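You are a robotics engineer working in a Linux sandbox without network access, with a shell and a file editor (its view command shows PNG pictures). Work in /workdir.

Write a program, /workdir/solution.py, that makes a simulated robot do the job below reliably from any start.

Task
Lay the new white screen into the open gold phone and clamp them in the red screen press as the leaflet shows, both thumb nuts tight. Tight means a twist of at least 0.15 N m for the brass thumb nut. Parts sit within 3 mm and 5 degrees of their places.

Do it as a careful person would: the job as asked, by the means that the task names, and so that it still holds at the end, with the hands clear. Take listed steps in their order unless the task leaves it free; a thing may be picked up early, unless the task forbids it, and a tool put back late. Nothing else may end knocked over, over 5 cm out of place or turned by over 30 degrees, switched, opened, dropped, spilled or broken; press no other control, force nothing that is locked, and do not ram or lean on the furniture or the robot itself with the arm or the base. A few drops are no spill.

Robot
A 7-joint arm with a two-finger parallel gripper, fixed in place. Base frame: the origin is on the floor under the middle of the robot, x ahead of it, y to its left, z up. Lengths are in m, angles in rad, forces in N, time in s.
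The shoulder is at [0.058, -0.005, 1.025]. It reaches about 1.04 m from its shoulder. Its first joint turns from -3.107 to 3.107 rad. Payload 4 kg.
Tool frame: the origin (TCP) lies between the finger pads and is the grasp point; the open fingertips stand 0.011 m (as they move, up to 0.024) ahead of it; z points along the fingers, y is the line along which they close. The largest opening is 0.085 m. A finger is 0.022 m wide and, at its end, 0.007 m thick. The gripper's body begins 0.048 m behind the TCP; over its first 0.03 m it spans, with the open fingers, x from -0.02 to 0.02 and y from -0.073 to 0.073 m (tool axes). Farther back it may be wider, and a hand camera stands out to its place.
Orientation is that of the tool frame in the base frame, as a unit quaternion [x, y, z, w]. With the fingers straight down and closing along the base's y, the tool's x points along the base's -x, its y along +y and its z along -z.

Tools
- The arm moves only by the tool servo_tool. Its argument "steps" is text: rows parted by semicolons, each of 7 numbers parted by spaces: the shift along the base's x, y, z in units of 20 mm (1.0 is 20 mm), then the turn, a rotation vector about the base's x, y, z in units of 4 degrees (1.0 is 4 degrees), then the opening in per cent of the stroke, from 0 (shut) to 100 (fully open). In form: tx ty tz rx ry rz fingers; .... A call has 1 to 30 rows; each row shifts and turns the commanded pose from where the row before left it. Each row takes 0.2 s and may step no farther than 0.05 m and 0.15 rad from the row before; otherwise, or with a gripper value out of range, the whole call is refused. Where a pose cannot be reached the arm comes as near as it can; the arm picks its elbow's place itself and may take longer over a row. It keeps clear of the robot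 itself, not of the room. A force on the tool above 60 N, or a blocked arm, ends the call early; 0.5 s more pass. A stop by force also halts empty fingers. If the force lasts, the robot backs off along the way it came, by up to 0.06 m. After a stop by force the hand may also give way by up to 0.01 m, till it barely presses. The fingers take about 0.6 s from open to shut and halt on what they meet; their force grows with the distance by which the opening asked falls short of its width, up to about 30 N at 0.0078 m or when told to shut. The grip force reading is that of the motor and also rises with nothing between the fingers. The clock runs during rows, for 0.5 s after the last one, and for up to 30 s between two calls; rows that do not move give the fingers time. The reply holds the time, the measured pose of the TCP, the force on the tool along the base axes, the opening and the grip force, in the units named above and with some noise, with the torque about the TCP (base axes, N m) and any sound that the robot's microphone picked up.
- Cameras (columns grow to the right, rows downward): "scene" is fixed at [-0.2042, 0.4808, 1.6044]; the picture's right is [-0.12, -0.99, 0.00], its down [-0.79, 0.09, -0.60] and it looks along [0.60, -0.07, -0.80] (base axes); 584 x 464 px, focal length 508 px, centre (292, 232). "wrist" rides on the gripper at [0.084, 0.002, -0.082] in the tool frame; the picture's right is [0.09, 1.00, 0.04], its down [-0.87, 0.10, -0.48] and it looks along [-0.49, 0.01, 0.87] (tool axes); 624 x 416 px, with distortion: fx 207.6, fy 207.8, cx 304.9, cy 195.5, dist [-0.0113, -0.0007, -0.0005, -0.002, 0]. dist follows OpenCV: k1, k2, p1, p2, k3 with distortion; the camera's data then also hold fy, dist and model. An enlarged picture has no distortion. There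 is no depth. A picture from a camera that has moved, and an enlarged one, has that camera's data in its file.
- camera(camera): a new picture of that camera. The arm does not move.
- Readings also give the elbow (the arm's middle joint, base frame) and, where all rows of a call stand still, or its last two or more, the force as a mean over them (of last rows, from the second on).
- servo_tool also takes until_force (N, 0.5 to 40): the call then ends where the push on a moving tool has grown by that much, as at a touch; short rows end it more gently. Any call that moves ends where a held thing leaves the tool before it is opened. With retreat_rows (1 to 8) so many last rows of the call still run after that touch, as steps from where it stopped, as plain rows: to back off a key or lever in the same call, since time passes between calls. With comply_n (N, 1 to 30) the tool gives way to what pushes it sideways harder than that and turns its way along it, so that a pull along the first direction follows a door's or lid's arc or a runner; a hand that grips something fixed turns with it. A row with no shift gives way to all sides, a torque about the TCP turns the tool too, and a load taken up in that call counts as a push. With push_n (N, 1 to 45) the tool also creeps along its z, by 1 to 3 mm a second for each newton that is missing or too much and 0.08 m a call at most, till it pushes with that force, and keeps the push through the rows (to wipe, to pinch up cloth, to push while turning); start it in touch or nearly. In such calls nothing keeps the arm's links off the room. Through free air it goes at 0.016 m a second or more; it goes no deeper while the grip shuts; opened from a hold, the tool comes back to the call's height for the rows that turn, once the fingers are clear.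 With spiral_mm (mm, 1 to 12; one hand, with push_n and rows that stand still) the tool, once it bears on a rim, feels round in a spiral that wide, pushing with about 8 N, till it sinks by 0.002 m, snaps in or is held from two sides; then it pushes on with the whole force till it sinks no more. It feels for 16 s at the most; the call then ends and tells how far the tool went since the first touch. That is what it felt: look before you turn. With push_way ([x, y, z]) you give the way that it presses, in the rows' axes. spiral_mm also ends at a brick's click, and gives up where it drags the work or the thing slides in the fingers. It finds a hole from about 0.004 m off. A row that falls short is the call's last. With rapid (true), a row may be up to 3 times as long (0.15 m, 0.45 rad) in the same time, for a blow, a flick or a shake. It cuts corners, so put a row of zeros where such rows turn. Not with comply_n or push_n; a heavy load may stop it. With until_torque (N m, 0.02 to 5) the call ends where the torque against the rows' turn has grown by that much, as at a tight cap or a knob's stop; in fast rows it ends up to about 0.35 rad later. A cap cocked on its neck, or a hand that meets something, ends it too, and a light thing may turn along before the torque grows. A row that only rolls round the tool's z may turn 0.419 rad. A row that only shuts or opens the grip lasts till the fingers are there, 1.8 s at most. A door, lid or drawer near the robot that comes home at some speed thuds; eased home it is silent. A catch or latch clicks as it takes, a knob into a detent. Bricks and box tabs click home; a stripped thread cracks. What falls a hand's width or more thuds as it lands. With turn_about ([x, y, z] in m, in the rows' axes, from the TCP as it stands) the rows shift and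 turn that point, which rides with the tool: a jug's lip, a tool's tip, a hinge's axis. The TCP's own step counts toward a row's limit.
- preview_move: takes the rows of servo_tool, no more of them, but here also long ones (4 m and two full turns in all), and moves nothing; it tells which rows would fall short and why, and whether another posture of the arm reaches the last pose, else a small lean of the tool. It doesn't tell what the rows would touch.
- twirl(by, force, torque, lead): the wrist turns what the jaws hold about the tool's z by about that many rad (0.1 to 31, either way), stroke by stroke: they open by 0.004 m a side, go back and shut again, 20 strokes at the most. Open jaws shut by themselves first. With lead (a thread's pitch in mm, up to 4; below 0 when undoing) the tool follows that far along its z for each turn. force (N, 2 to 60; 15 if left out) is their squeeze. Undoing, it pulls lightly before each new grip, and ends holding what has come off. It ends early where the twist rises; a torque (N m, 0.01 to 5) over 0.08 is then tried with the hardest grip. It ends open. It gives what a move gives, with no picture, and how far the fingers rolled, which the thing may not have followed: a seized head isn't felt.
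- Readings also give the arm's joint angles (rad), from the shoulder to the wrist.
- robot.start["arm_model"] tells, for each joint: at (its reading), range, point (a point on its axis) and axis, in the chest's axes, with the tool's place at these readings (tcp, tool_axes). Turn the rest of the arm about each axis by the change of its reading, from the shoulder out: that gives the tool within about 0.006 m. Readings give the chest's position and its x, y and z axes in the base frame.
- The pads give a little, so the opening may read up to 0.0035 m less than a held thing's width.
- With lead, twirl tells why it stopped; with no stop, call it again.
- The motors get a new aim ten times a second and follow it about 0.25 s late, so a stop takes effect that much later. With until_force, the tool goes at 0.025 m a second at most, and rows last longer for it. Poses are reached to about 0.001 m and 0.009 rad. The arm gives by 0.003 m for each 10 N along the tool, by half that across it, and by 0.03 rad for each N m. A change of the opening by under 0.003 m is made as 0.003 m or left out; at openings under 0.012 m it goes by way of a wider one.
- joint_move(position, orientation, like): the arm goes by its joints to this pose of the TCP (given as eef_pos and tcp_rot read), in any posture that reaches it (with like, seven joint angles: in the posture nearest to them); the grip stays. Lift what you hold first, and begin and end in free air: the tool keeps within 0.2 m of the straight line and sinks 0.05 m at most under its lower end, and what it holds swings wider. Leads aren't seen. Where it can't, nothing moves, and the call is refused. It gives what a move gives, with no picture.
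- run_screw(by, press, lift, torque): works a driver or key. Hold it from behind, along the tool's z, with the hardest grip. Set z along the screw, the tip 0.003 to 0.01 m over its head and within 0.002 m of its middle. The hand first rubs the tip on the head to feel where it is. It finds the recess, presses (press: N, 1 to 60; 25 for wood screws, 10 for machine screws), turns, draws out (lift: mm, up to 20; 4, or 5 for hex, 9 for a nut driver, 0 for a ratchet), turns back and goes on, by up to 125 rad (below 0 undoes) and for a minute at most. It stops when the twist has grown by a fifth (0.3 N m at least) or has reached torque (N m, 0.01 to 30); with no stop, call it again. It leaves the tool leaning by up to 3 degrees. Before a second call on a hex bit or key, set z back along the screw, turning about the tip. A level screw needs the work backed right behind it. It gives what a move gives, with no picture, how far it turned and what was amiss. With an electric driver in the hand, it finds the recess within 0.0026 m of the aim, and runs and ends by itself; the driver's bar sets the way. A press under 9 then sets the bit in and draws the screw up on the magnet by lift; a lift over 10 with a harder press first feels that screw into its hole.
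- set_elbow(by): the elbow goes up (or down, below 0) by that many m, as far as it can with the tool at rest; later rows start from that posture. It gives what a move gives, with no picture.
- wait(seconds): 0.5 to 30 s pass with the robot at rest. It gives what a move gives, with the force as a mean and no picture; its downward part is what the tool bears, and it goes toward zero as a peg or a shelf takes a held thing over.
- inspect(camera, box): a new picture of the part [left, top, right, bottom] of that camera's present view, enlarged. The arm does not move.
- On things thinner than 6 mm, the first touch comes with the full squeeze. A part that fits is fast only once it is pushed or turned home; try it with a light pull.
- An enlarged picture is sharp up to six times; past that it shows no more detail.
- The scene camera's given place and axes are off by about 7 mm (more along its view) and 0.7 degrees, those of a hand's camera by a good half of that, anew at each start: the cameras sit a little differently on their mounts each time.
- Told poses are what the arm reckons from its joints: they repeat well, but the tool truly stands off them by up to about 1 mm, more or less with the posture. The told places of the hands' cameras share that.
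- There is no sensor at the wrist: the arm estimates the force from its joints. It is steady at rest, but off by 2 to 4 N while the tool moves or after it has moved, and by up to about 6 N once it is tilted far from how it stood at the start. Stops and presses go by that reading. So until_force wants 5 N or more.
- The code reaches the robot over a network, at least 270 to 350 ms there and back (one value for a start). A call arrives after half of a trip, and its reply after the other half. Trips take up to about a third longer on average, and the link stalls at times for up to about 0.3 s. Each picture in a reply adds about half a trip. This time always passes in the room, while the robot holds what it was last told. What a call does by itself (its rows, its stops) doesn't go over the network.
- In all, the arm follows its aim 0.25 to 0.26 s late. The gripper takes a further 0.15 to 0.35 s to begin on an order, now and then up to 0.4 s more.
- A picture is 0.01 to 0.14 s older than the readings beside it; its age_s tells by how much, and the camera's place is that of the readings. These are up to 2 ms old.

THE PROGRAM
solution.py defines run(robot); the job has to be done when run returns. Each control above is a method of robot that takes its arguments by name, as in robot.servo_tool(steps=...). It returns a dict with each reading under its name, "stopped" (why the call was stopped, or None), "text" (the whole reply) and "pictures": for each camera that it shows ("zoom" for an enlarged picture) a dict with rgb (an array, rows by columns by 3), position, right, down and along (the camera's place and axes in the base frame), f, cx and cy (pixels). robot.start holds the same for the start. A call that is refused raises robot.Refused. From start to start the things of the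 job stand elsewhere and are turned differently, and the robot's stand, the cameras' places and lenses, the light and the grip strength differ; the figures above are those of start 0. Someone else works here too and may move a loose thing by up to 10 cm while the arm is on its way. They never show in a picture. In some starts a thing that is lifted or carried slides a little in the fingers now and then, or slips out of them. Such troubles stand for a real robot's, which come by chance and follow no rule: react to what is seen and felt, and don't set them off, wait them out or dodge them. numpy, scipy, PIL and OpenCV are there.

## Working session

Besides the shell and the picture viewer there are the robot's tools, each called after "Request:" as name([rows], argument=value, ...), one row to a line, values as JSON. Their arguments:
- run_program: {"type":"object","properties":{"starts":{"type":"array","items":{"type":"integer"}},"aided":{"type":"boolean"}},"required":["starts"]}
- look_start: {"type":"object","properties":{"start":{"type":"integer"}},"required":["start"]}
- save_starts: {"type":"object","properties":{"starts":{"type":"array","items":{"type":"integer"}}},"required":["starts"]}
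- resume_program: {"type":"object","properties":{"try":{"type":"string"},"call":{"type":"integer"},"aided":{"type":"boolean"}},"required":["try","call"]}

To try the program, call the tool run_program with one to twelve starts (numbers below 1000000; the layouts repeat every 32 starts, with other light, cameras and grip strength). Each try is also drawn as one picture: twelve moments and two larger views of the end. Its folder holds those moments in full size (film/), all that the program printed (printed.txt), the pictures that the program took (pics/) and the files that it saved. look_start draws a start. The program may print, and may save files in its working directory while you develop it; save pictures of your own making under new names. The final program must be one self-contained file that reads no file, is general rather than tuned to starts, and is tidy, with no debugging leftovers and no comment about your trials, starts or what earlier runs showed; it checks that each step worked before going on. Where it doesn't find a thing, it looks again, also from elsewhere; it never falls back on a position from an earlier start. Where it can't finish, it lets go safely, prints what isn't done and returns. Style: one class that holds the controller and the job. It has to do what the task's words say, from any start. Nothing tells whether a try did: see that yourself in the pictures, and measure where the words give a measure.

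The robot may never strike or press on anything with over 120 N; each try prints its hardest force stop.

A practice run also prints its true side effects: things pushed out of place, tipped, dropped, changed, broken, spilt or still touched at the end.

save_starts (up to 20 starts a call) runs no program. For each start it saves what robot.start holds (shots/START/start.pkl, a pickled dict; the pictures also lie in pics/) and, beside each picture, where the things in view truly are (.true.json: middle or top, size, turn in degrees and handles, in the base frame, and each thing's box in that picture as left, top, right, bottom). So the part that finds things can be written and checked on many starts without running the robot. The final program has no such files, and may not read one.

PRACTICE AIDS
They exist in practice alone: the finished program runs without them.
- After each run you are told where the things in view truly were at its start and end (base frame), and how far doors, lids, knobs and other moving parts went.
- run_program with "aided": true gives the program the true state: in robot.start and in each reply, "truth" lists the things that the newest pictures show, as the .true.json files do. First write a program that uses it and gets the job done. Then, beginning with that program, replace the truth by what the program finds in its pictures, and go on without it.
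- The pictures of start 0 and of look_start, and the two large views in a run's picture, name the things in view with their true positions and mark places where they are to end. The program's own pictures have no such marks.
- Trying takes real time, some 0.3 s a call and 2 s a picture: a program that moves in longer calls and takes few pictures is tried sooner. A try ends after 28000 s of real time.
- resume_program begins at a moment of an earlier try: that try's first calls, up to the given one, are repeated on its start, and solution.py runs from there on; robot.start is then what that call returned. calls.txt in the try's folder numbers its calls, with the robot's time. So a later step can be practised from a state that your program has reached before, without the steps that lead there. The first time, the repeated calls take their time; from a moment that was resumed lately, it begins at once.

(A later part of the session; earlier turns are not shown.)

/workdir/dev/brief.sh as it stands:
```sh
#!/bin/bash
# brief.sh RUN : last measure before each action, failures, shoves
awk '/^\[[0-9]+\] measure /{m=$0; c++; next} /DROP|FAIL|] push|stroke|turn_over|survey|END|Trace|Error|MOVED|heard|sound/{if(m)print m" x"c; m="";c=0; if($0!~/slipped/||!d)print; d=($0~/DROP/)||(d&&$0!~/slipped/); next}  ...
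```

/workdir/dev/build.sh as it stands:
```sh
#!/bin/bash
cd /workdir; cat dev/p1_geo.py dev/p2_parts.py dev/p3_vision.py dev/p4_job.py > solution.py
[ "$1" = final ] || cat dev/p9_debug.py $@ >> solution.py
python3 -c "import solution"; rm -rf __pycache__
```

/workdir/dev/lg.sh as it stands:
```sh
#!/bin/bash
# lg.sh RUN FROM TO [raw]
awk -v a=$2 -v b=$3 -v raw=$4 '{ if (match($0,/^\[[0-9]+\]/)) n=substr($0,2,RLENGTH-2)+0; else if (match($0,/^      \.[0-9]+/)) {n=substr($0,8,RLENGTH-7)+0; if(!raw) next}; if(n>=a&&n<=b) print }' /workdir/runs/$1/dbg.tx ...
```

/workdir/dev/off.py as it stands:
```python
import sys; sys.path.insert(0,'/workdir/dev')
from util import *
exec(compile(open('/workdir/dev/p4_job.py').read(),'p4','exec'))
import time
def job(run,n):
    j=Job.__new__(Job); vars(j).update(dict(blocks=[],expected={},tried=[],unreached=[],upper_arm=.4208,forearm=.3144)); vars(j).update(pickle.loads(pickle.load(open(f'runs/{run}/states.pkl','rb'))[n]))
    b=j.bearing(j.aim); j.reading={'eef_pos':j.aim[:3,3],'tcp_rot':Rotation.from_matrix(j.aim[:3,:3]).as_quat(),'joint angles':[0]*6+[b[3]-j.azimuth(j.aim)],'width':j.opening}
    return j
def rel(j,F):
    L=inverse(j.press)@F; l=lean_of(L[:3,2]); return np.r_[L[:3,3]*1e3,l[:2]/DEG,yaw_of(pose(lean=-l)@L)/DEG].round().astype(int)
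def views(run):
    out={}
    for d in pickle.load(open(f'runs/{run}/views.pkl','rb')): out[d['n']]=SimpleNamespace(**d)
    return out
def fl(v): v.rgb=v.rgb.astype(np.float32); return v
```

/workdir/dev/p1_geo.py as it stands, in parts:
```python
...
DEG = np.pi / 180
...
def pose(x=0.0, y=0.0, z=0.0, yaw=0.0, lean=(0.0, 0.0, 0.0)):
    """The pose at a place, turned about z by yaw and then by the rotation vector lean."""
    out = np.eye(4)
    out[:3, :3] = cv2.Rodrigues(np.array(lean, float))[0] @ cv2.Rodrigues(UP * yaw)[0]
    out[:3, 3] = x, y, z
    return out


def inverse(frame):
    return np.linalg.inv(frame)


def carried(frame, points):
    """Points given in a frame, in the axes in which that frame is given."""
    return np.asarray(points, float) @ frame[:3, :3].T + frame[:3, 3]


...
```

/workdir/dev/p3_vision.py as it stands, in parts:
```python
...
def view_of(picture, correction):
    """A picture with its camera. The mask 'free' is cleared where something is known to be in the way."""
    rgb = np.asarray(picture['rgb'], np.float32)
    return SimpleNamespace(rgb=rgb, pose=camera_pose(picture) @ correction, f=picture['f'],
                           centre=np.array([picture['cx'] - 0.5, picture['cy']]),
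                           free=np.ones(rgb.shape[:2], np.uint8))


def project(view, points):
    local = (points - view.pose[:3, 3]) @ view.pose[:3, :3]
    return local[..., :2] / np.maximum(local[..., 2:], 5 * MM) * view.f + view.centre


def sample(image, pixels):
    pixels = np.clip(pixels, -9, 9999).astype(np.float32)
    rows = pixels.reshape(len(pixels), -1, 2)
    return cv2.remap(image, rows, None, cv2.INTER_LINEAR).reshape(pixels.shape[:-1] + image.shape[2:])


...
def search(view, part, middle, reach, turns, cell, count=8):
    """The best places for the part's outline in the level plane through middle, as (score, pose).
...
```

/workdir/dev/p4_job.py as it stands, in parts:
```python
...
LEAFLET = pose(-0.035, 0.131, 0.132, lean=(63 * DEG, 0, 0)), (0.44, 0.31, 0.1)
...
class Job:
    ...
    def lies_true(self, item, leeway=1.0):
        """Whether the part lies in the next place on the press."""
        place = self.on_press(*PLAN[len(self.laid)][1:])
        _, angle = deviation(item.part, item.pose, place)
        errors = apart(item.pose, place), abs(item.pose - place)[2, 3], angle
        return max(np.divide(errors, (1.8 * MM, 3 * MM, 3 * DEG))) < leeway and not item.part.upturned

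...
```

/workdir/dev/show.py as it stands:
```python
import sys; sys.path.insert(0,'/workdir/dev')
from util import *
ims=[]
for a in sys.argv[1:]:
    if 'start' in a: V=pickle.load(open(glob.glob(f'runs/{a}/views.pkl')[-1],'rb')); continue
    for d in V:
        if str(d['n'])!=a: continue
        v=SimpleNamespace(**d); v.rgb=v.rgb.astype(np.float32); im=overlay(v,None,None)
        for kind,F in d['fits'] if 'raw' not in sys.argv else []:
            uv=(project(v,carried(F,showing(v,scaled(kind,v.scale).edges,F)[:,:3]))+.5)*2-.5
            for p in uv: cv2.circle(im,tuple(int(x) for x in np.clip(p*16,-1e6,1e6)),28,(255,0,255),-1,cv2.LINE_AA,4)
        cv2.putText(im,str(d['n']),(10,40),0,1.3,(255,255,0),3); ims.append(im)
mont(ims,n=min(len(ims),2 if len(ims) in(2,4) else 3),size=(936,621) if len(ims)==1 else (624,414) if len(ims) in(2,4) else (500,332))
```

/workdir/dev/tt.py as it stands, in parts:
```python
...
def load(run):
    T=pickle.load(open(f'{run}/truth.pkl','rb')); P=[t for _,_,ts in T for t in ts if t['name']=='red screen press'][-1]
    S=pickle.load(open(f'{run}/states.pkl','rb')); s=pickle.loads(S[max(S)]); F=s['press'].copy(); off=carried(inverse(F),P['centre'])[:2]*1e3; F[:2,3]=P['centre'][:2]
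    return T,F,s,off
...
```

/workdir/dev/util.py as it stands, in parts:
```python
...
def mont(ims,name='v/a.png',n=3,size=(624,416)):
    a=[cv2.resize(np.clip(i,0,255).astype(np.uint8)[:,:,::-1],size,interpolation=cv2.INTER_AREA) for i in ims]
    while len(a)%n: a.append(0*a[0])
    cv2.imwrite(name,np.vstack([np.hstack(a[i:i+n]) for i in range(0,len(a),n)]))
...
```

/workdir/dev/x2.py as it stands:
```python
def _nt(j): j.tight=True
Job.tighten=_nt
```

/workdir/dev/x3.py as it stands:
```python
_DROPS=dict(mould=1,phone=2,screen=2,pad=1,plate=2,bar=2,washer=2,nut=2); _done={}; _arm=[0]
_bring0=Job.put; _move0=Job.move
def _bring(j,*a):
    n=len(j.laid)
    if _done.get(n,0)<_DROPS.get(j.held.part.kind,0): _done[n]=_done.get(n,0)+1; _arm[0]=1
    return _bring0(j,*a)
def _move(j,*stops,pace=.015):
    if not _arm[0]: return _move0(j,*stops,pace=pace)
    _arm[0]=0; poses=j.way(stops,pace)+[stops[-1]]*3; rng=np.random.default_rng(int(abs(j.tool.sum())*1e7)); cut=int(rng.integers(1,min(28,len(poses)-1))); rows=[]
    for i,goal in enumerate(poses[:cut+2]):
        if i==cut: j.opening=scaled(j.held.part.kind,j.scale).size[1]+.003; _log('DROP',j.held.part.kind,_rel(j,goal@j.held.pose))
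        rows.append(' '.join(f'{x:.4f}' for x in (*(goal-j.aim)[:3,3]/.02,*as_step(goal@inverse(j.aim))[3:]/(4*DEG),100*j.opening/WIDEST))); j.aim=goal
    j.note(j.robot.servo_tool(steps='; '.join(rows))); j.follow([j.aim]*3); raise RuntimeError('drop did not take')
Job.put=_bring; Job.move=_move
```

```bash
cd /workdir; sed -i 's/(1.8 \* MM, 3 \* MM, 3 \* DEG)/(1.5 * MM, 3 * MM, 3 * DEG)/; s/2.5 if kind == .screen. else 1.0/3.0 if kind == '"'screen'"' else 1.0/' dev/p4_job.py; grep -n "leeway" dev/p4_job.py; cat > dev/t8.py <<'E'
from off import *
ims=[]
for s in (1,5,9,14,22,27,41,68):
    st=pickle.load(open(f'shots/{s}/start.pkl','rb')); v=view_of(st['pictures']['scene'],np.eye(4))
    import json
    tr=json.load(open(glob.glob(f'shots/{s}/pics/*scene.true.json')[0])); tr=tr if isinstance(tr,list) else tr.get('things',tr)
    L=[t for t in tr if t['name']=='leaflet']
    if not L: continue
    b=np.array(L[0]['box']).astype(int); ims.append(cv2.resize(v.rgb[max(0,b[1]):b[3],max(0,b[0]):b[2]],(400,400),interpolation=cv2.INTER_CUBIC)*230/np.percentile(v.rgb,99))
mont(ims,n=4,size=(400,400))
E
python3 dev/t8.py
```

```text
726:    def lies_true(self, item, leeway=1.0):
731:        return max(np.divide(errors, (1.5 * MM, 3 * MM, 3 * DEG))) < leeway and not item.part.upturned
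779:        item, leeway = self.approach(kind), 3.0 if kind == 'screen' else 1.0
780:        if not self.lies_true(item, leeway):
786:        if kind == 'screen' and self.lies_true(item, leeway):
```

View /workdir/v/a.png

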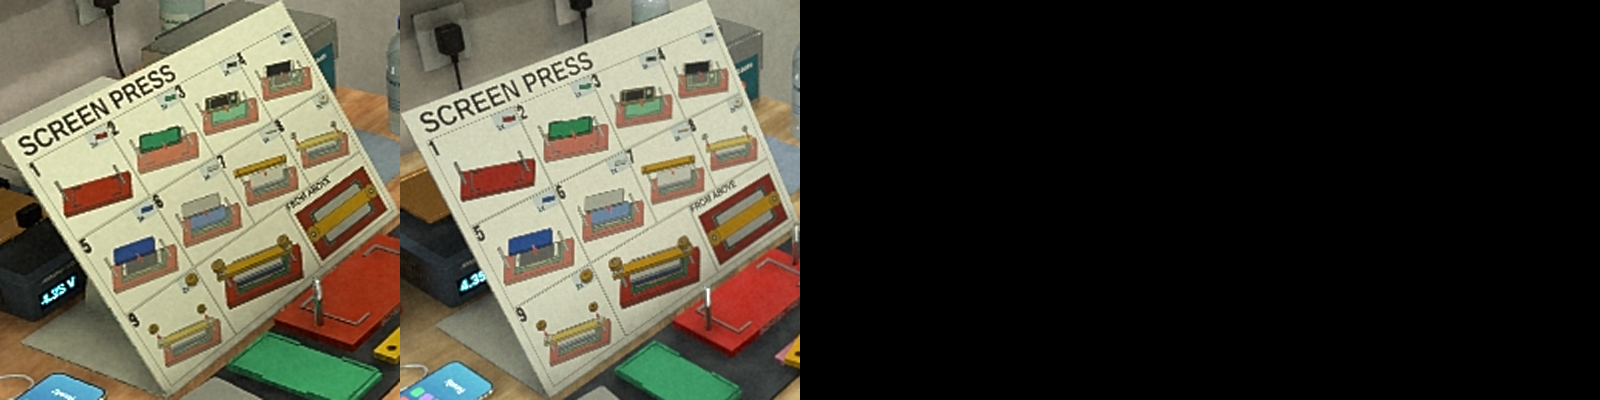

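```bash
cd /workdir; ls runs/041_start20/film | head -3; cat > dev/t8.py <<'E'
from off import *
import json
ims=[]; seen=set()
for run in sorted(glob.glob('runs/0[1-4]*'),reverse=True):
    s=int(run.split('start')[1])
    if s%32 in seen or not os.path.exists(f'shots/{s}') or not os.path.exists(f'{run}/states.pkl'): continue
    S=pickle.load(open(f'{run}/states.pkl','rb'))
    try: P=pickle.loads(S[max(S)])['press']
    except Exception: continue
    st=pickle.load(open(f'shots/{s}/start.pkl','rb')); v=view_of(st['pictures']['scene'],np.eye(4))
    F=P@pose(z=-.019)@LEAFLET[0]; xs,ys=np.meshgrid(np.linspace(-.22,.22,260),np.linspace(.14,-.15,170)); px=project(v,carried(F,np.dstack([xs,ys,0*xs])))
    c=[sample(v.rgb,px)]
    for f in glob.glob(f'{run}/pics/*scene.png'): c.append(sample(cv2.imread(f)[:,:,::-1].astype(np.float32),px))
    best=max(c,key=lambda im:np.mean(im[...,0]>1.5*im[...,1])); ims.append(best*225/np.percentile(best,90)); seen.add(s%32)
print(len(ims),sorted(seen)); mont(ims,n=6,size=(260,170))
E
python3 dev/t8.py
```

```text
00_0s.png
01_29s.png
02_57s.png
29 [0, 1, 2, 3, 4, 6, 7, 8, 9, 10, 11, 12, 13, 14, 15, 17, 18, 19, 20, 21, 22, 23, 25, 26, 27, 28, 29, 30, 31]
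```

View /workdir/v/a.png

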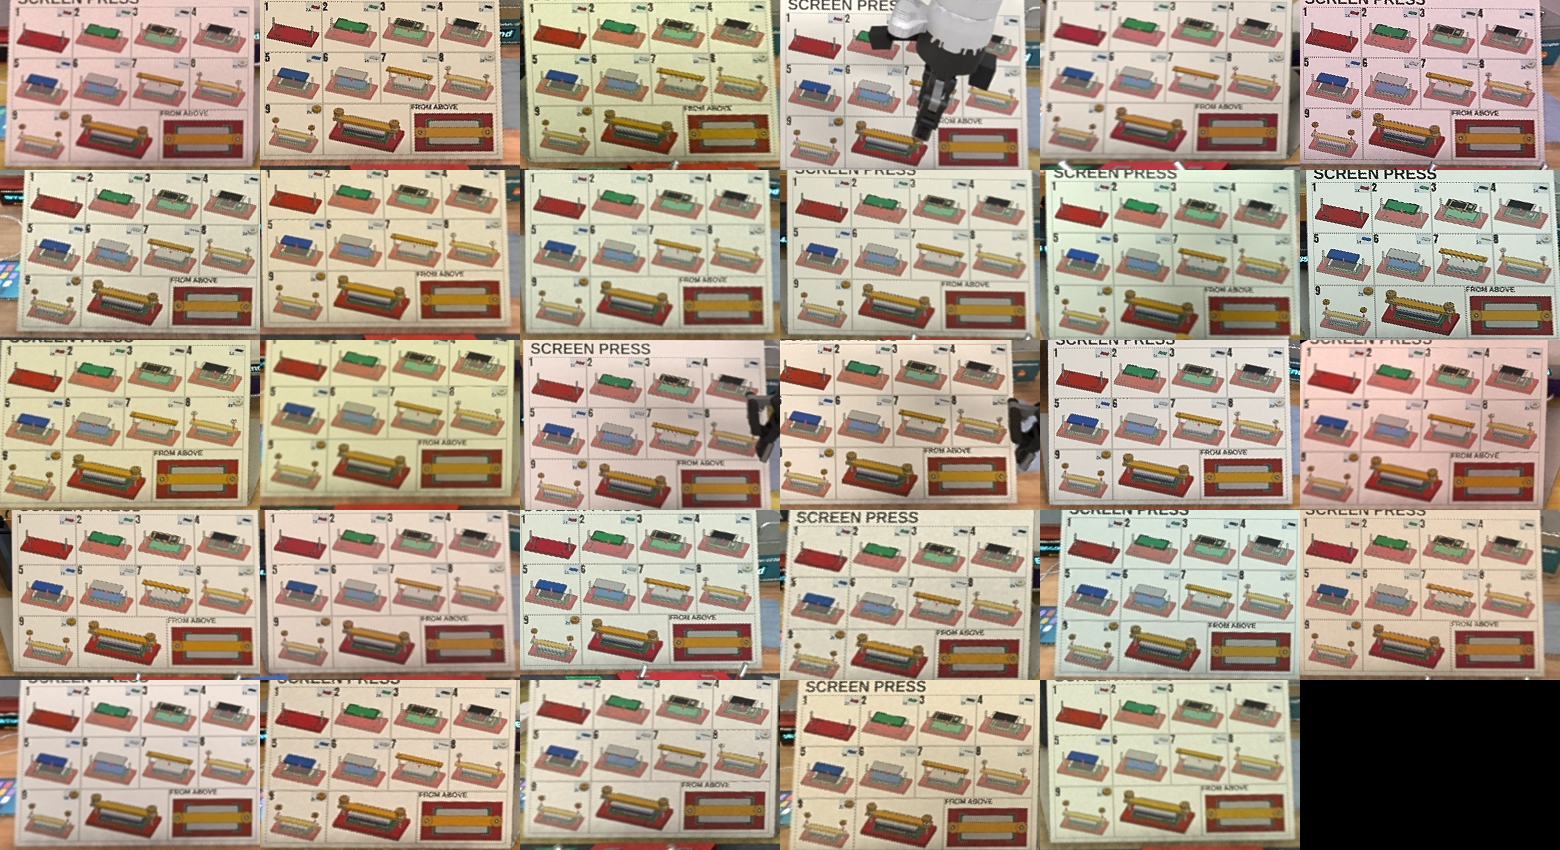

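```bash
cd /workdir; dev/build.sh dev/x2.py dev/x3.py
```

```text
(no output)
```

Request:
run_program(starts=[30,73], aided=true)

```text
start 30: the simulator could not run this start; take another

start 73: the program ran to its end; ended at 2488 s after 873 calls; force stops 0; side effects: none; picture: runs/042_start73/film.png
truly, at the start (base frame, m): green silicone mould middle [0.233, 0.488, 0.783], turned 51.0 degrees; open gold phone middle [0.564, 0.219, 0.782], turned 78.0 degrees; new white screen middle [0.094, 0.6, 0.78], turned 38.0 degrees; blue foam pad middle [0.176, 0.555, 0.783], turned -124.0 degrees; silver pressure plate middle [0.481, 0.286, 0.781], turned 66.0 degrees; yellow cross bar middle [0.319, 0.342, 0.783], turned -39.0 degrees; white washer middle [0.623, 0.218, 0.781], turned 135.0 degrees; white washer middle [0.655, 0.192, 0.781], turned -29.0 degrees; brass thumb nut middle [0.707, 0.212, 0.777], turned -157.0 degrees; brass thumb nut middle [0.262, 0.322, 0.774], turned -99.0 degrees
truly, at the end (base frame, m): green silicone mould middle [0.375, 0.41, 0.792], turned 141.0 degrees; open gold phone middle [0.375, 0.41, 0.797], turned -39.0 degrees; new white screen middle [0.375, 0.41, 0.8], turned -40.0 degrees; blue foam pad middle [0.375, 0.411, 0.806], turned -39.0 degrees; silver pressure plate middle [0.377, 0.414, 0.813], turned 141.0 degrees; yellow cross bar middle [0.348, 0.346, 0.776], turned -40.0 degrees; white washer middle [0.623, 0.217, 0.781], turned 135.0 degrees; white washer middle [0.655, 0.191, 0.781], turned -29.0 degrees; brass thumb nut middle [0.262, 0.322, 0.774], turned -99.0 degrees; red screen press middle [0.374, 0.409, 0.811], turned -39.0 degrees; long black board middle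 [0.356, 0.387, 0.772], turned -39.0 degrees; leaflet middle [0.449, 0.556, 0.899], turned -39.0 degrees; screen cloth middle [0.708, 0.388, 0.767], its own corners [[0.601, 0.375, 0.767], [0.718, 0.285, 0.767], [0.811, 0.398, 0.767], [0.695, 0.489, 0.767]], 100% lying open
truly, parts that move: UV lamp start key slides from 0 (shut) to 1 (open) mm: -0 at the start, -0 to -0 on the way, -0 at the end; UV lamp drawer slides from 0 (shut) to 153 (open) mm: 0 at the start, 0 to 0 on the way, 0 at the end; warming plate switch turns from -14 (shut) to 14 (open) degrees: -14 at the start, -14 to -14 on the way, -14 at the end; ultrasonic bath start key slides from 0 (shut) to 1 (open) mm: -0 at the start, -0 to -0 on the way, -0 at the end; warming plate dial turns from 0 (shut) to 180 (open) degrees: 142.3 at the start, 142.3 to 142.3 on the way, 142.3 at the end
Trouble in laying the silicone mould: it slipped from the fingers.
Trouble in laying the gold phone: it slipped from the fingers.
Trouble in laying the gold phone: it slipped from the fingers.
Trouble in laying the new screen: it slipped from the fingers.
Trouble in laying the new screen: it slipped from the fingers.
Trouble in laying the new screen: it slipped from the fingers.
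Trouble in laying the foam pad: it slipped from the fingers.
Trouble in laying the pressure plate: it slipped from the fingers.
Trouble in laying the pressure plate: it slipped from the fingers.
Trouble in laying the pressure plate: the foam pad under it has to be looked at again.
Trouble in laying the cross bar: it slipped from the fingers.
Trouble in laying the cross bar: the fingers do not get round it.
Trouble in laying the cross bar: the fingers do not get round it.
Trouble in laying the cross bar: the fingers do not get round it.
Trouble in laying the cross bar: the fingers do not get round it.
Trouble in laying the cross bar: the fingers do not get round it.
Trouble in laying the cross bar: the fingers do not get round it.
Trouble in laying the cross bar: the fingers do not get round it.
Trouble in laying the cross bar: the fingers do not get round it.
Trouble in laying the cross bar: the fingers do not get round it.
Not done: laying the cross bar, laying the left washer, laying the right washer, laying the left thumb nut, laying the right thumb nut, tightening the thumb nuts.
```

```bash
cd /workdir; ls runs/042_start30; dev/brief.sh 042_start73 | cut -c1-1300
```

```text
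dbg.txt
pics
printed.txt
solution.py
[31] survey ('mould', 0)  [35] mould [-159 -29 2 -0 0 90] q0.97 x2
[41] DROP mould [-155 -37 35 0 0 105] [51] survey ('mould', 0)  [55] mould [-156 -35 2 -0 0 102] q1.00 x2 [72] mould [0 0 10 -0 -0 0] q0.92 x1 [76] phone [267 -25 -0 0 6 117] q1.00 x2
[82] DROP phone [0 -18 31 -0 0 -0] [89] phone [-1 -17 17 -5 0 -1] q1.00 x2 [97] mould [0 1 9 1 0 0] q1.00 x1
[97] DROP phone [0 -26 34 0 -0 -0] [104] phone [-0 -27 18 -7 0 -0] q1.00 x2 [112] mould [0 1 9 0 0 -179] q1.00 x1 [122] phone [-0 -0 14 -0 -0 -0] q1.00 x1 [127] screen [-337 -31 -5 0 0 77] q0.98 x2
[133] DROP screen [-114 -75 16 0 -0 0] [142] survey ('screen', 0)  [147] screen [-94 -72 3 -0 -0 180] q0.91 x2 [155] phone [-0 -0 15 0 0 -0] q0.78 x1
[155] DROP screen [0 -26 35 -0 -0 180] [162] screen [0 -22 17 -3 -0 179] q0.96 x2 [170] phone [-0 -0 14 0 0 -0] q0.78 x1 [176] FAIL feel it slipped from the fingers [182] screen [-0 12 17 2 0 -179] q0.98 x2 [190] phone [-0 -0 14 0 0 -0] q0.78 x1 [200] screen [0 0 16 -0 -0 -0] q1.00 x1 [205] stroke [0 0 16 0 0 179] by [-0 -0 0] [206] screen [-0 -0 18 0 1 -0] q0.91 x1 [210] pad [-245 -14 0 -0 0 95] q0.82 x2
[215] DROP pad [-147 -70 21 -0 -0 173] [224] survey ('pad', 0)  [228] pad [-141 -72 4 -0 -6 177] q1.00 x2 [243] pad [0 -0 24 -0 -0 0] q0.99 x1 [247] plate [161 -28 -1 0 -0 105] q1.00 x2
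[253] DROP plate [170 -42 20 -0 0 128] [262] survey ('plate', 0)  [266] plate [169 -41 -1 -0 -0 127] q1.00 x2
[272] DROP plate [0 0 46 0 -0 -180] [279] plate [-2 3 30 -0 -0 179] q1.00 x2 [287] pad [-9 3 23 0 0 179] q0.96 x1 [287] FAIL lay_next the foam pad under it has to be looked at again [297] pad [-2 3 24 -0 -0 179] q0.98 x2 [304] screen [0 -0 16 -0 0 -0] q1.00 x1 [315] pad [0 0 24 -0 -0 -179] q1.00 x1 [317] None x1 [323] survey ('plate', 0)  [327] plate [161 -27 -1 0 -0 105] q1.00 x2 [343] plate [0 0 30 -0 0 0] q0.99 x1 [347] bar [0 -87 0 -0 0 179] q1.00 x2
[353] DROP bar [0 -54 42 -0 0 179] [362] survey ('bar', 0)  [370] survey ('bar', 1)  [377] bar [-1 -75 -0 -29 0 -180] q1.00 x3 [382] push [-118 -75 -3 0 0 90] by [26 -16 0] [389] bar [18 -67 -2 -16 -0 -178] q1.00 x3 [392] FAIL pick the fingers do not get round it [399] bar [18 -67 -2 -17 -0 -178] q1.00 x2 [405] push [-99 -69 -5 0 0 91] by [26 -15 0] [409] bar [37 -66 -5 0 -0 -179] q1.00 x2 [414] push [-80 -67 -9 0 0 90] by [26 -15 0] [418] bar [41 -66 -5 0 -0 -179] q1.00 x2 [423] push [-76 -67 -9 0 0 -179] by [26 -15 0] [427] bar [41 -65 -5 -0 -0 -179] q1.00 x2 [432] stroke [41 -65 -5 0 0 90] by [0 -25 0] [436] bar [41 -67 -5 -0 -0 -179] q1.00 x2 [441] stroke [41 -67 -5 0 0 0] by [-16 -19 0] [446] bar [41 -66 -5 -0 -0 -179] q1.00 x2 [449] FAIL pick the fingers do not get round it [456] bar [41 -67 -5 0 -0 -180] q1.00 x2 [463] push [158 -67 -8 0 0 90] by [-26 -16 0] [467] bar [22 -65 -5 -0 0 177] q1.00 x2 [472] stroke [22 -65 -5 0 0 87] by [-1 -25 0] [476] bar [23 -65 -5 -0 0 177] q1.00 x2 [481] push [-94 -60 -8 0 0 177] by [25 -17 0] [485] bar [40 -66 -6 -0 -0 -179] q1.00 x2 [492] push [157 -66 -8 0 0 0] by [-26 -16 0] [497] bar [18 -65 -6 -0 -0 177] q0.93 x2 [502] push [135 -70 -8 0 0 87] by [-26 -14 0] [506] bar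 [-4 -65 -5 -0 0 177] q0.99 x2 [509] FAIL pick the fingers do not g
```

```bash
cd /workdir; dev/brief.sh 042_start30 | cut -c1-1100; tail -2 runs/042_start30/dbg.txt | cut -c1-200; python3 dev/show.py 042_start73 373 389 427 456 raw
```

```text
[31] survey ('mould', 0)  [35] mould [-156 -28 3 0 -0 90] q0.95 x2
[41] DROP mould [-122 -74 32 0 -0 -180] [50] survey ('mould', 0)  [55] mould [-119 -74 9 0 -6 -180] q1.00 x2 [73] mould [0 -0 11 -0 -1 180] q0.92 x1 [77] phone [-245 -17 0 0 0 -96] q0.99 x2
[83] DROP phone [-148 -70 17 0 -0 -7] [92] survey ('phone', 0)  [96] phone [-143 -72 4 -0 -7 -5] q1.00 x2
[102] DROP phone [-141 -74 29 0 -2 -1] [111] survey ('phone', 0)  [115] phone [-145 -73 4 -0 -7 -2] q1.00 x2 [131] phone [-0 0 14 -0 -0 -0] q0.99 x1 [135] screen [-328 -28 -4 -0 -0 77] q0.96 x2
[141] DROP screen [-290 -38 17 0 0 62] [150] survey ('screen', 0)  [154] screen [-281 -41 -4 0 0 57] q0.98 x2
[160] DROP screen [-0 -9 29 -0 0 0] [168] screen [0 -12 16 -2 -0 179] q0.98 x2 [175] FAIL move it slipped from the fingers [183] survey ('screen', 0)  [185] None x1 [191] survey ('screen', 0)  [199] survey ('screen', 1)  [201] None x1 [207] survey ('screen', 0)  [215] survey ('screen', 1)  [235] survey ('screen', 2)  [239] None x2 [239] FAIL approach it could not be measured [247] survey ('screen', 0)  [255] survey ('screen', 1)  [275] survey ('screen', 2)  [277] None x1 [283] survey ('screen', 0)  [291] survey ('screen', 1)  [311] survey ('screen', 2)  [313] None x1 [319] survey ('screen', 0)  [327] survey ('screen', 1)  [347] survey ('screen', 2)  [349] None x1 [349] FAIL approach it could not be measured [357] survey ('screen', 0)  [365] survey ('screen', 1)  [385] survey ('screen', 2)  [387] None x1 [393] survey ('screen', 0)  [401] survey ('screen', 1)  [421] survey ('screen',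 2)  [423] None x1 [429] survey ('screen', 0)  [437] survey ('screen', 1)  [457] survey ('screen', 2)  [459] None x1 [459] FAIL approach it could not be measured [467] survey ('screen', 0)  [475] survey ('s
[788] DROP pad [-0 -56 37 -0 0 180] [797] survey ('pad', 0)  [801] pad [-0 -60 11 2 -0 -179] q0.92 x2 [805] FAIL pick the fingers do not get round it [812] pad [-1 -60 10 3 0 -179] q1.00 x2 [815] FAIL pick the fingers do not get round it [823] pad [-0 -60 10 2 -0 -179] q1.00 x2 [826] FAIL pick the fingers do not get round it [832] pad [-0 -60 10 2 -0 -179] q0.89 x2 [837] push [77 -59 8 0 0 90] by [-25 -16 0] [841] pad [-20 -63 9 -0 -0 179] q0.93 x2 [846] FAIL pick the fingers do not get round it [852] pad [-20 -62 9 -0 -0 -179] q0.93 x2 [857] push [57 -62 6 0 0 90] by [-26 -16 0] [861] pad [-40 -64 9 -0 -0 177] q0.94 x2 [866] FAIL pick the fingers do not get round it [872] pad [-40 -64 9 -0 -0 177] q0.97 x2 [877] push [37 -67 6 0 0 87] by [-26 -14 0] [883] pad [-61 -64 9 -0 -0 174] q0.96 x2 [886] FAIL pick the fingers do not get round it [893] pad [-61 -64 9 -0 -0 174] q1.00 x2 [896] FAIL pick the fingers do not get round it [903] pad [-61 -64 9 -0 -0 174] q0.97 x2 [908] push [-138 -56 6 0 0 84] by [24 -18 0] [912] pad [-38 -67 9 -0 0 178] q0.95 x2 [917] push [-116 -65 6 0 0 88] by [
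[959] DROP plate [-0 0 45 0 0 -0] [966] plate [1 0 30 -0 -0 -179] q1.00 x2 [974] pad [1 0 24 0 -0 179] q0.97 x1
[974] DROP plate [0 -8 49 -0 0 -180] [981] plate [0 -4 30 -0 -0 178] q1.00 x2 [989] pad [-8 2 21 1 0 179] q0.96 x1 [989] FAIL lay_next the foam pad under it has to be looked at again [999] pad [0 1 23 0 -0 179] q0.91 x2 [1001] None x1 [1007] survey ('plate', 0)  [1011] plate [162 -27 -0 0 0 82] q1.00 x2 [1029] plate [-0 0 30 0 -0 -0] q0.99 x1 [1033] bar [-10 -80 2 -0 0 179] q1.00 x2
[1039] DROP bar [0 -0 87 -0 -0 -180] [1046] bar [-0 -0 37 0 -0 0] q0.93 x2 [1050] washer [348 8 -1 0 0 49] q1.00 x2
[1056] DROP washer [259 -75 16 0 -0 48] [1065] survey ('washer', 0)  [1069] washer [305 9 -1 0 -0 -0] q1.00 x2
[1075] DROP washer [21 -75 16 0 0 0] [1084] survey ('washer', 0)  [1092] survey ('washer', 1)  [1113] survey ('washer', 2)  [1119] washer [26 -72 -2 -32 -0 49] q1.00 x3 [1123] FAIL pick the fingers missed it [1129] washer [23 -67 -4 -22 -0 -163] q0.95 x2 [1136] push [47 -79 -5 0 0 63] by [-28 14 0] [1140] washer [20 -66 -7 -1 0 49] q0.93 x2 [1157] washer [-86 -0 44 1 -1 -0] q1.00 x1 [1166] survey ('washer', 1)  [1170] washer [266 -75 -8 0 0 49] q0.96 x2
[1176] DROP washer [197 -46 15 0 -0 36] [1185] survey ('washer', 0)  [1193] survey ('washer', 1)  [1213] survey ('washer', 2)  [1217] washer [196 -46 -8 -0 -0 49] q1.00 x2
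[1223] DROP washer [137 -21 42 -0 -0 86] [1232] survey ('washer', 0)  [1240] survey ('washer', 1)  [1260] survey ('washer', 2)  [1264] washer [123 -23 -8 -0 -0 49] q1.00 x2 [1281] washer [85 0 44 -0 -0 49] q1.00 x1 [1285] nut [237 92 -4 0 0 -157] q1.00 x2
[1291] DROP nut [144 65 67 0 0 -140] [1300] survey ('nut', 0)  [1304] nut [331 37 1 -0 0 -7] q1.00 x2
[1310] DROP nut [331 -57 24 -0 0 -7] [1319] survey ('nut', 0) 
[1319] survey ('nut', 0) 
        upturned_nut [322.9 -57.5   7.   -0.4   0.3  12.2] q0.77
```

View /workdir/v/a.png

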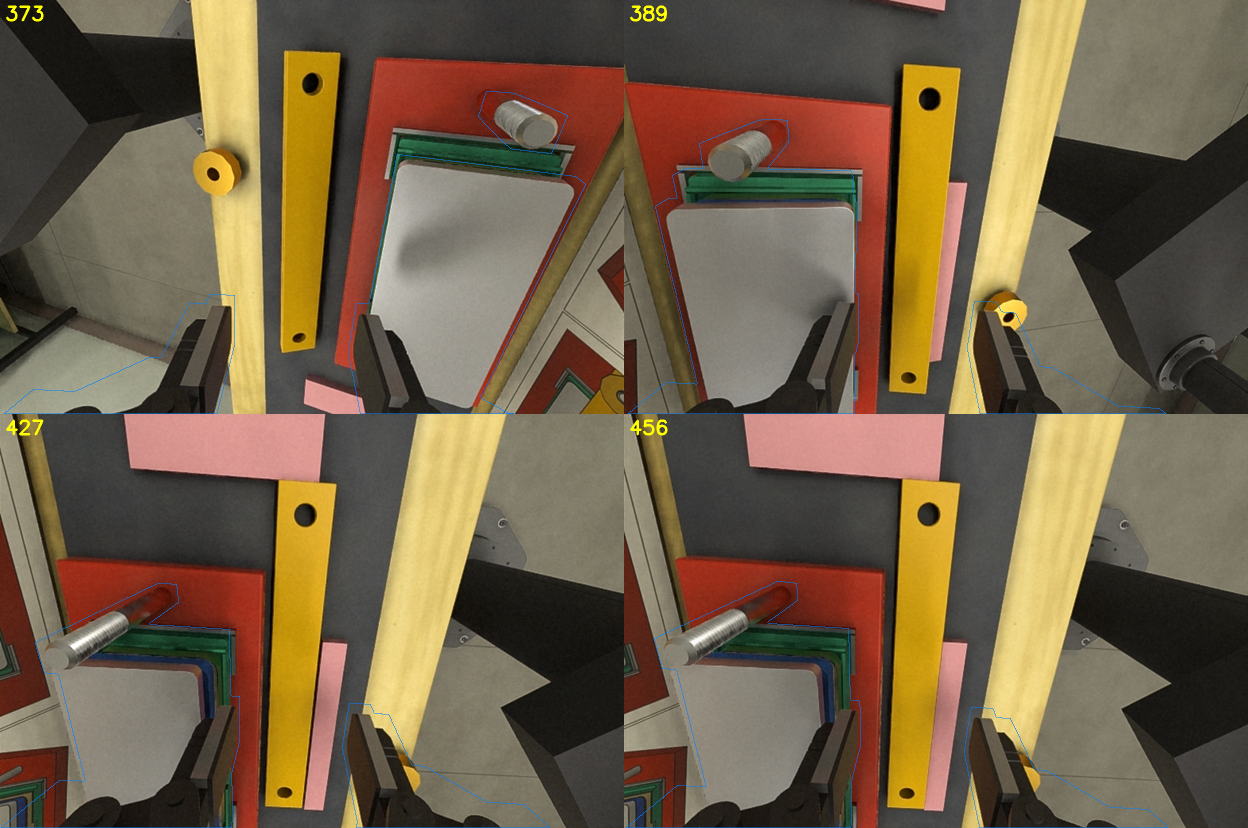

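```bash
cd /workdir; dev/lg.sh 042_start30 168 240 | grep -v '^ \(phone\|mould\|pad\|plate\|bar\|washer\|nut\|upt\)' | cut -c1-100; echo ...; dev/lg.sh 042_start30 690 790 | grep -v '^ \(phone\|mould\|pad\|plate\|bar\|washer\|nut\|upt\)' | cut -c1-100 | tail -22; echo ...; dev/lg.sh 042_start30 912 945 | cut -c1-100; ls runs/042_start30/pics | wc -l; ls runs/042_start30/pics | sed -n '1,4p'
```

```text
[168] measure screen [ 0.8 -12.7 16.8 -2.4 -0.1 179.4] q0.98
[174] measure_held screen [0. 0.6 3. 0.2 0.1 0.1] q0.94 w53.5/53.5
[175] > mean force: [1.42, -0.41, -0.6] / stopped in row 10: the held thing left the tool
[175] FAIL move it slipped from the fingers
[177] -- lay_next screen
[183] survey ('screen', 0) 
 screen [ -4.1 -137.3 -15.2 5.9 -0. 175.1] q1.00 
[185] measure None
[191] survey ('screen', 0) 
 screen [ -3.8 -137.4 -15.6 5.9 -0. 175.1] q1.00 
[199] survey ('screen', 1) 
 screen [ -3.8 -137.4 -15.6 5.9 -0. 175.1] q1.00 
[201] measure None
[207] survey ('screen', 0) 
 screen [ -3.6 -137.1 -15.3 5.9 -0. 175.1] q1.00
[215] survey ('screen', 1) 
 screen [ -3.6 -137.1 -15.3 5.9 -0. 175.1] q1.00
[235] survey ('screen', 2) 
 screen [ -54.7 -138.6 29.2 6.9 10. 175.6] q0.70
[237] measure screen [ -8.9 -136.9 11.6 -18. -21. 172.6] q0.75
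[239] measure None
[239] FAIL approach it could not be measured
...
[723] survey ('screen', 0) 
 screen [ -4. -137.6 -15.4 5.9 0. 175.1] q1.00
[731] survey ('screen', 1) 
 screen [ -4. -137.6 -15.4 5.9 0. 175.1] q1.00
[751] survey ('screen', 2) 
 screen [ -45.7 -138.4 20.9 7.8 8.2 -4.5] q0.73
[753] measure screen [ -3.7 -137.7 -14.4 6.6 0.2 175. ] q1.00
[755] measure screen [ -3.5 -137.4 -14.9 6.8 -0. 175. ] q1.00
[761] measure_held screen [ 2.4 0.1 3.1 0.5 -4.4 0.4] q0.99 w53.5/53.5
[763] measure phone [ 0.2 0.3 14.5 0.2 0.1 -0.2] q0.88
[765] measure_held screen [ 2.2 0.2 3.3 0.4 -4.3 0.4] q1.00 w53.5/53.5
[769] feel [ 0.5 -0. 17.7 -0.1 -0.1 -179.8] False [2.8, -1.4, 2.6]
[770] measure_held screen [ 2.4 0.1 2.9 0.4 -4.4 0.3] q0.95 w53.5/53.5
[773] measure screen [ 0.6 0.7 15.4 -0.1 -0.4 -0.1] q1.00
[778] stroke [ 0.6 0.7 15.7 0. 0. 179.9] by [-0.5 -0.4 0. ]
[779] measure screen [ 0.4 0.9 15.7 -0.3 -0.4 -0.2] q0.99
[779] -- lay_next pad
[781] measure pad [255.6 -42.2 1.1 -0.7 -0. 94.9] q0.98
[783] measure pad [255.3 -41.4 1.4 -1. -0.2 94.9] q0.80
[788] measure_held pad [-2.1 0.1 7.8 0. -0.8 -0.2] q0.88 w46.8/47.3
[788] DROP pad [ -0. -56.3 37. -0. 0. 180. ]
[789] FAIL travel it slipped from the fingers
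...
[912] measure pad [-38.9 -67.6 9.7 -0.9 0. 178.3] q0.95
[912] -- shove 
[917] push [-116.9 -65.2 6.7 0. 0. 88.3] by [ 25.7 -16.9 0. ]
[919] measure pad [ -16.7 -71.4 9.8 0. -0.1 -177.3] q0.84
[921] measure pad [ -16.9 -71.3 9.6 0. -0.2 -177.3] q0.93
[921] -- shove 
[926] push [-94.9 -74.9 6.4 0. 0. 92.7] by [ 26.9 -14.8 0. ]
[928] measure pad [ 5.1 -70.4 10. -0.4 -0. -175.8] q0.86
[930] measure pad [ 5.5 -70.5 9.7 0.3 -0.1 -175.8] q1.00
[936] measure_held pad [ 3. -0.2 1.2 -0.5 27.7 -179.9] q0.99 w46.8/46.8
[938] measure screen [ 0.7 0.9 16.8 -0.3 -0.4 179.5] q1.00
[940] measure_held pad [ 2.8 0.2 1.3 -0.5 27.3 -179.9] q0.99 w46.8/46.8
[945] feel [ -0. 0.8 23.5 0.2 0. 180. ] False [0.6, -4.0, 3.3]
1042
000_scene.json
000_scene.png
000_wrist.json
000_wrist.png
```

```bash
cd /workdir; grep -E '^ +\.(184|200|752|754) ' runs/042_start30/dbg.txt | cut -c1-200; grep measure_press runs/042_start30/dbg.txt; ls runs/042_start30/pics | sed -n '110,114p'; cat > dev/t9.py <<'E'
from off import *
import json,re
run='042_start30'
L=open(f'runs/{run}/dbg.txt').read(); moved={int(x) for x in re.findall(r'^ +\.(\d+) ',L,re.M)}
ns=[n for n in range(1,max(moved)) if n not in moved]; fs=sorted(glob.glob(f'runs/{run}/pics/*.png'),key=lambda f:int(f.split('/')[-1].split('_')[0]))[2:]
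P=dict(zip(ns,fs))
if __name__=='__main__':
    print(len(ns),len(fs)); mont([cv2.imread(P[int(n)])[:,:,::-1] for n in sys.argv[1:]],n=2); print(open(P[185][:-3]+'json').read()[:400])
E
python3 dev/t9.py 185 753 801 841
```

```text
      .184 servo_tool  t478.5 p[378.7 306.8 849.8] F[0.5, -0.3, 0.8] M[0.03, 0.05, 0.08] w77.3 g0.0 j7 [0.599, 0.517, -0.237, 1.915, 0.216, 0.623, 1.23]
      .200 servo_tool  t571.0 p[378.8 306.6 849.5] F[1.1, 0.8, -2.1] M[-0.1, 0.13, 0.07] w77.3 g0.0 j7 [0.581, 0.522, -0.26, 1.913, 0.234, 0.628, 1.211]
      .752 servo_tool  t3887.6 p[357.6 327.7 883.8] F[3.2, -1.6, -0.6] M[0.23, 0.67, 0.13] w77.3 g0.0 j7 [0.157, 0.581, -0.836, 1.901, 0.466, 0.716, 0.997]
      .754 servo_tool  t3896.0 p[381.9 309.2 812.6] F[4.2, -0.9, -0.4] M[0.07, 0.71, 0.25] w77.3 g0.1 j7 [0.433, 0.665, -0.553, 1.922, 0.707, 0.653, 0.747]
[25] measure_press [array([417.1, 151.3])] [-0.3 -1.7 -5.2  0.4 -0.1 -0.2] [492.1 398.4 789.3] -49.2 0.9973
1088_zoom.png
1090_zoom.json
1090_zoom.png
1092_zoom.json
1092_zoom.png
517 519
{"position": [0.3286, 0.3694, 0.9346], "right": [0.8168, 0.5638, 0.122], "down": [0.4916, -0.7911, 0.364], "along": [0.3018, -0.2373, -0.9234], "f": 491.3, "cx": 333.9, "cy": 190.8, "age_s": 0.109}
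```

View /workdir/v/a.png

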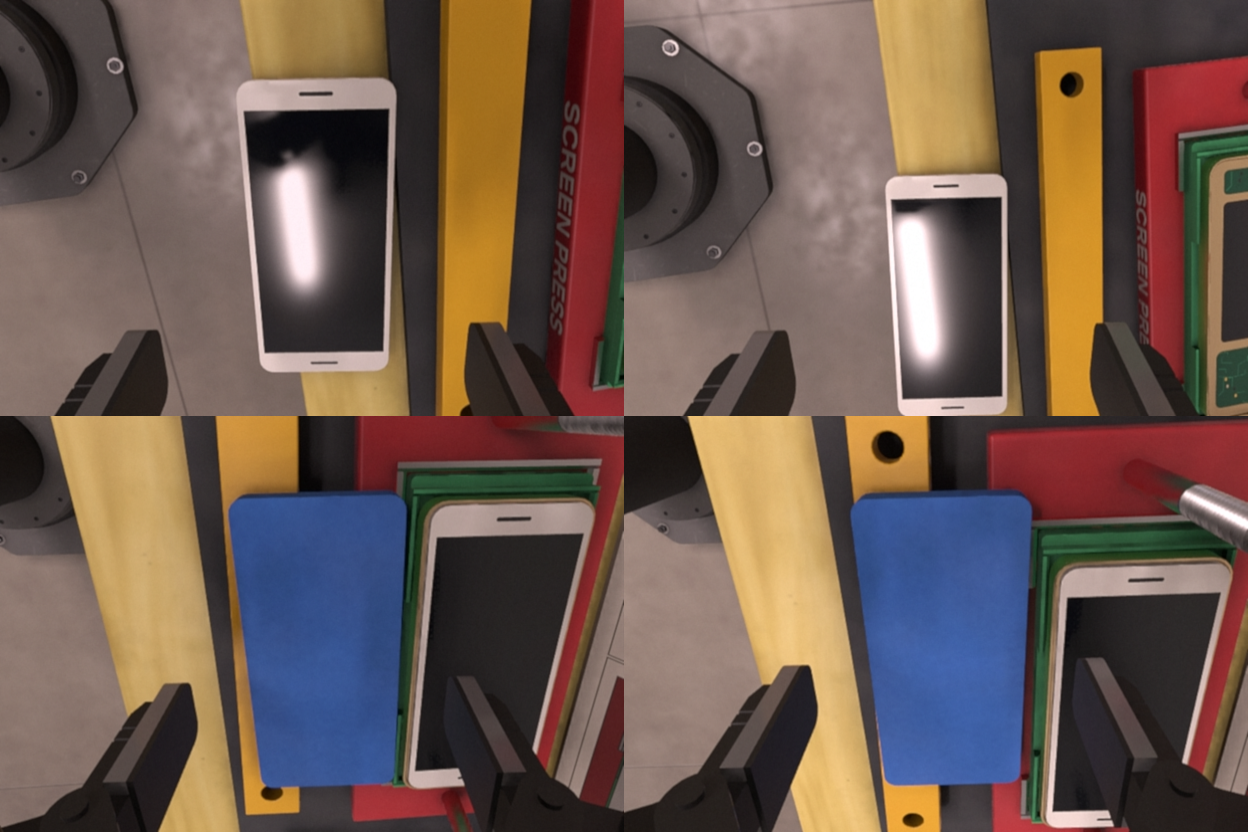

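```bash
cd /workdir; cat > dev/t10.py <<'E'
from off import *
import re
for f in sorted(glob.glob('runs/0[34]*/dbg.txt')):
    L=open(f).read().split('\n'); m=[l for l in L if '] measure_press' in l]
    if not m: continue
    n=re.findall(r'-?\d+\.?\d*',m[0]); P=pose(*np.array(n[-5:-2],float)/1e3,float(n[-2])*DEG)
    pos=lambda l: carried(inverse(P),np.array(re.search(r' p\[(.*?)\]',l)[1].split(),float)/1e3)*1e3
    for i,l in enumerate(L):
        if 'held thing left' in l and not any('DROP' in x for x in L[i-3:i]):
            ps=[x for x in L[:i] if ' p[' in x]; nx=[x for x in L[i:] if '] measure ' in x and 'None' not in x]
            print(f[5:-8],re.search(r'row \d+',l)[0],pos(ps[-2]).round(),'->',pos(ps[-1]).round(),re.sub(' +',' ',nx[0]) if nx else '')
E
python3 dev/t10.py
```

```text
030_start15 row 2 [258. -44.  17.] -> [258. -44.  17.] [107] measure pad [257.4 -44.1 2.3 -0.2 0.3 88. ] q1.00
030_start15 row 3 [258. -44.  17.] -> [258. -43.  36.] [107] measure pad [257.4 -44.1 2.3 -0.2 0.3 88. ] q1.00
030_start15 row 4 [-251.  -27.   35.] -> [-251.  -74.   65.] [150] measure plate [-250.9 -43.9 0.5 -0. 0.2 97.6] q1.00
030_start15 row 9 [-251.  -43.   35.] -> [-153.  -80.   76.] [169] measure plate [-160.9 -80.6 -1.4 11.3 0.1 98.1] q1.00
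030_start15 row 5 [-161.  -84.   33.] -> [-81. -84.  54.] [204] measure plate [-101.4 -84.6 3.4 -0.2 -22.7 89.4] q1.00
030_start15 row 5 [ -0. -85. 115.] -> [-58. -71. 115.] [255] measure pad [ -6.1 9. 22.2 0.1 0.6 -179.3] q0.99
030_start15 row 2 [-5.  9. 36.] -> [-5.  9. 36.] [272] measure pad [ -6. 8.1 21.9 0.2 0.9 -179. ] q0.98
030_start15 row 4 [-5.  9. 36.] -> [-5.  8. 57.] [272] measure pad [ -6. 8.1 21.9 0.2 0.9 -179. ] q0.98
030_start15 row 2 [-6.  8. 37.] -> [-6.  8. 37.] [289] measure pad [-6.2 7.8 21.7 0.1 0.9 1.1] q0.98
030_start15 row 7 [-6.  8. 37.] -> [-6.  8. 57.] [289] measure pad [-6.2 7.8 21.7 0.1 0.9 1.1] q0.98
030_start15 row 2 [-5.  8. 36.] -> [-5.  8. 36.] [306] measure pad [-6.2 6.3 22. 0.3 0.8 1.5] q0.99
030_start15 row 5 [-5.  8. 36.] -> [-5.  7. 56.] [306] measure pad [-6.2 6.3 22. 0.3 0.8 1.5] q0.99
030_start15 row 2 [-6.  7. 37.] -> [-6.  7. 37.] [324] measure pad [-6. 6.4 21.8 0.3 1. 1.5] q1.00
030_start15 row 5 [-6.  7. 37.] -> [-6.  7. 57.] [324] measure pad [-6. 6.4 21.8 0.3 1. 1.5] q1.00
030_start15 row 5 [-6.  7. 37.] -> [-6.  7. 57.] [324] measure pad [-6. 6.4 21.8 0.3 1. 1.5] q1.00
030_start15 row 5 [309.  12.  20.] -> [309.  12.  40.] [435] measure washer [308.7 11.4 0.2 0.1 0. 0. ] q1.00
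030_start3 row 9 [-326.  -31.   32.] -> [-227.  -80.   58.] [101] measure screen [-245.5 -77.4 -5.2 9.3 0. 119.6] q0.92
030_start3 row 8 [305.   9.  38.] -> [238.   1. 101.] [201] measure washer [348. 13.4 -1.3 0.4 -0. 0. ] q1.00
030_start7 row 9 [-159.  -29.   34.] -> [-88. -80.  47.] [55] measure mould [-117.2 -81.8 7.9 4.5 -9.4 115.4] q0.99
030_start7 row 5 [358. -86.  18.] -> [358. -87.  38.] [236] measure nut [401.8 81.4 -4.5 -0.6 0.2 -29.1] q1.00
033_start14 row 6 [249. -14.  14.] -> [248. -14.  31.] [108] measure pad [243.7 -13.7 1. 0. 0.1 89.1] q1.00
033_start14 row 2 [244. -12.  12.] -> [244. -11.  12.] [126] measure pad [ -1.3 1. 24.1 -0.1 -0.7 -180. ] q0.95
033_start14 row 2 [-2.  1. 36.] -> [-1.  1. 35.] [137] measure pad [ -1.6 0.5 23.7 -0.2 -1.1 179.9] q0.93
033_start14 row 2 [-1.  1. 35.] -> [-2.  1. 49.] [137] measure pad [ -1.6 0.5 23.7 -0.2 -1.1 179.9] q0.93
033_start14 row 2 [-2.  0. 34.] -> [-1.  0. 35.] [155] measure pad [-1.5 -0.1 23.7 -0.1 -0.8 0.1] q0.94
033_start14 row 3 [-1.  0. 35.] -> [-1.  0. 52.] [155] measure pad [-1.5 -0.1 23.7 -0.1 -0.8 0.1] q0.94
033_start14 row 3 [-1.  0. 35.] -> [-1.  0. 52.] [155] measure pad [-1.5 -0.1 23.7 -0.1 -0.8 0.1] q0.94
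033_start14 row 11 [310.  10.  35.] -> [203. -50.  35.] [219] measure washer [349.8 10.8 -1.1 0.2 -0.1 0. ] q1.00
036_start19 row 5 [-13. -26.  22.] -> [-12. -25.  41.] [68] measure mould [ -11.8 -24.6 13.9 -1.3 0.8 -172.6] q0.94
040_start21 row 11 [-312.  -30.   30.] -> [-150.  -72.   34.] [96] measure screen [-173.4 -60.2 -0.1 -0.8 5.1 167.4] q0.94
040_start21 row 8 [-233.  -24.   30.] -> [-183.  -51.   33.] [160] measure plate [-191.4 -44.6 -0.7 0.1 -0.2 133.6] q1.00
041_start23 row 6 [-319.  -27.   29.] -> [-240.  -50.   43.] [94] measure screen [-258.7 -38.4 4.2 0.1 -0.3 126.5] q0.98
041_start23 row 6 [151. -35.  30.] -> [166. -50.  34.] [170] measure plate [167.1 -42. -0.8 0.1 -0.2 113.4] q1.00
041_start25 row 6 [293. -72.  35.] -> [215. -75.  42.] [313] measure nut [256.2 -74.5 1.9 2.1 4.3 47.3] q1.00
041_start35 row 12 [240. -29.  31.] -> [155. -69.  35.] [143] measure plate [ 176.7 -59.3 -1. 0.4 0.2 -148.8] q1.00
042_start30 row 10 [  1. -12.  50.] -> [ -0. -79.  52.] [237] measure screen [ -8.9 -136.9 11.6 -18. -21. 172.6] q0.75
```

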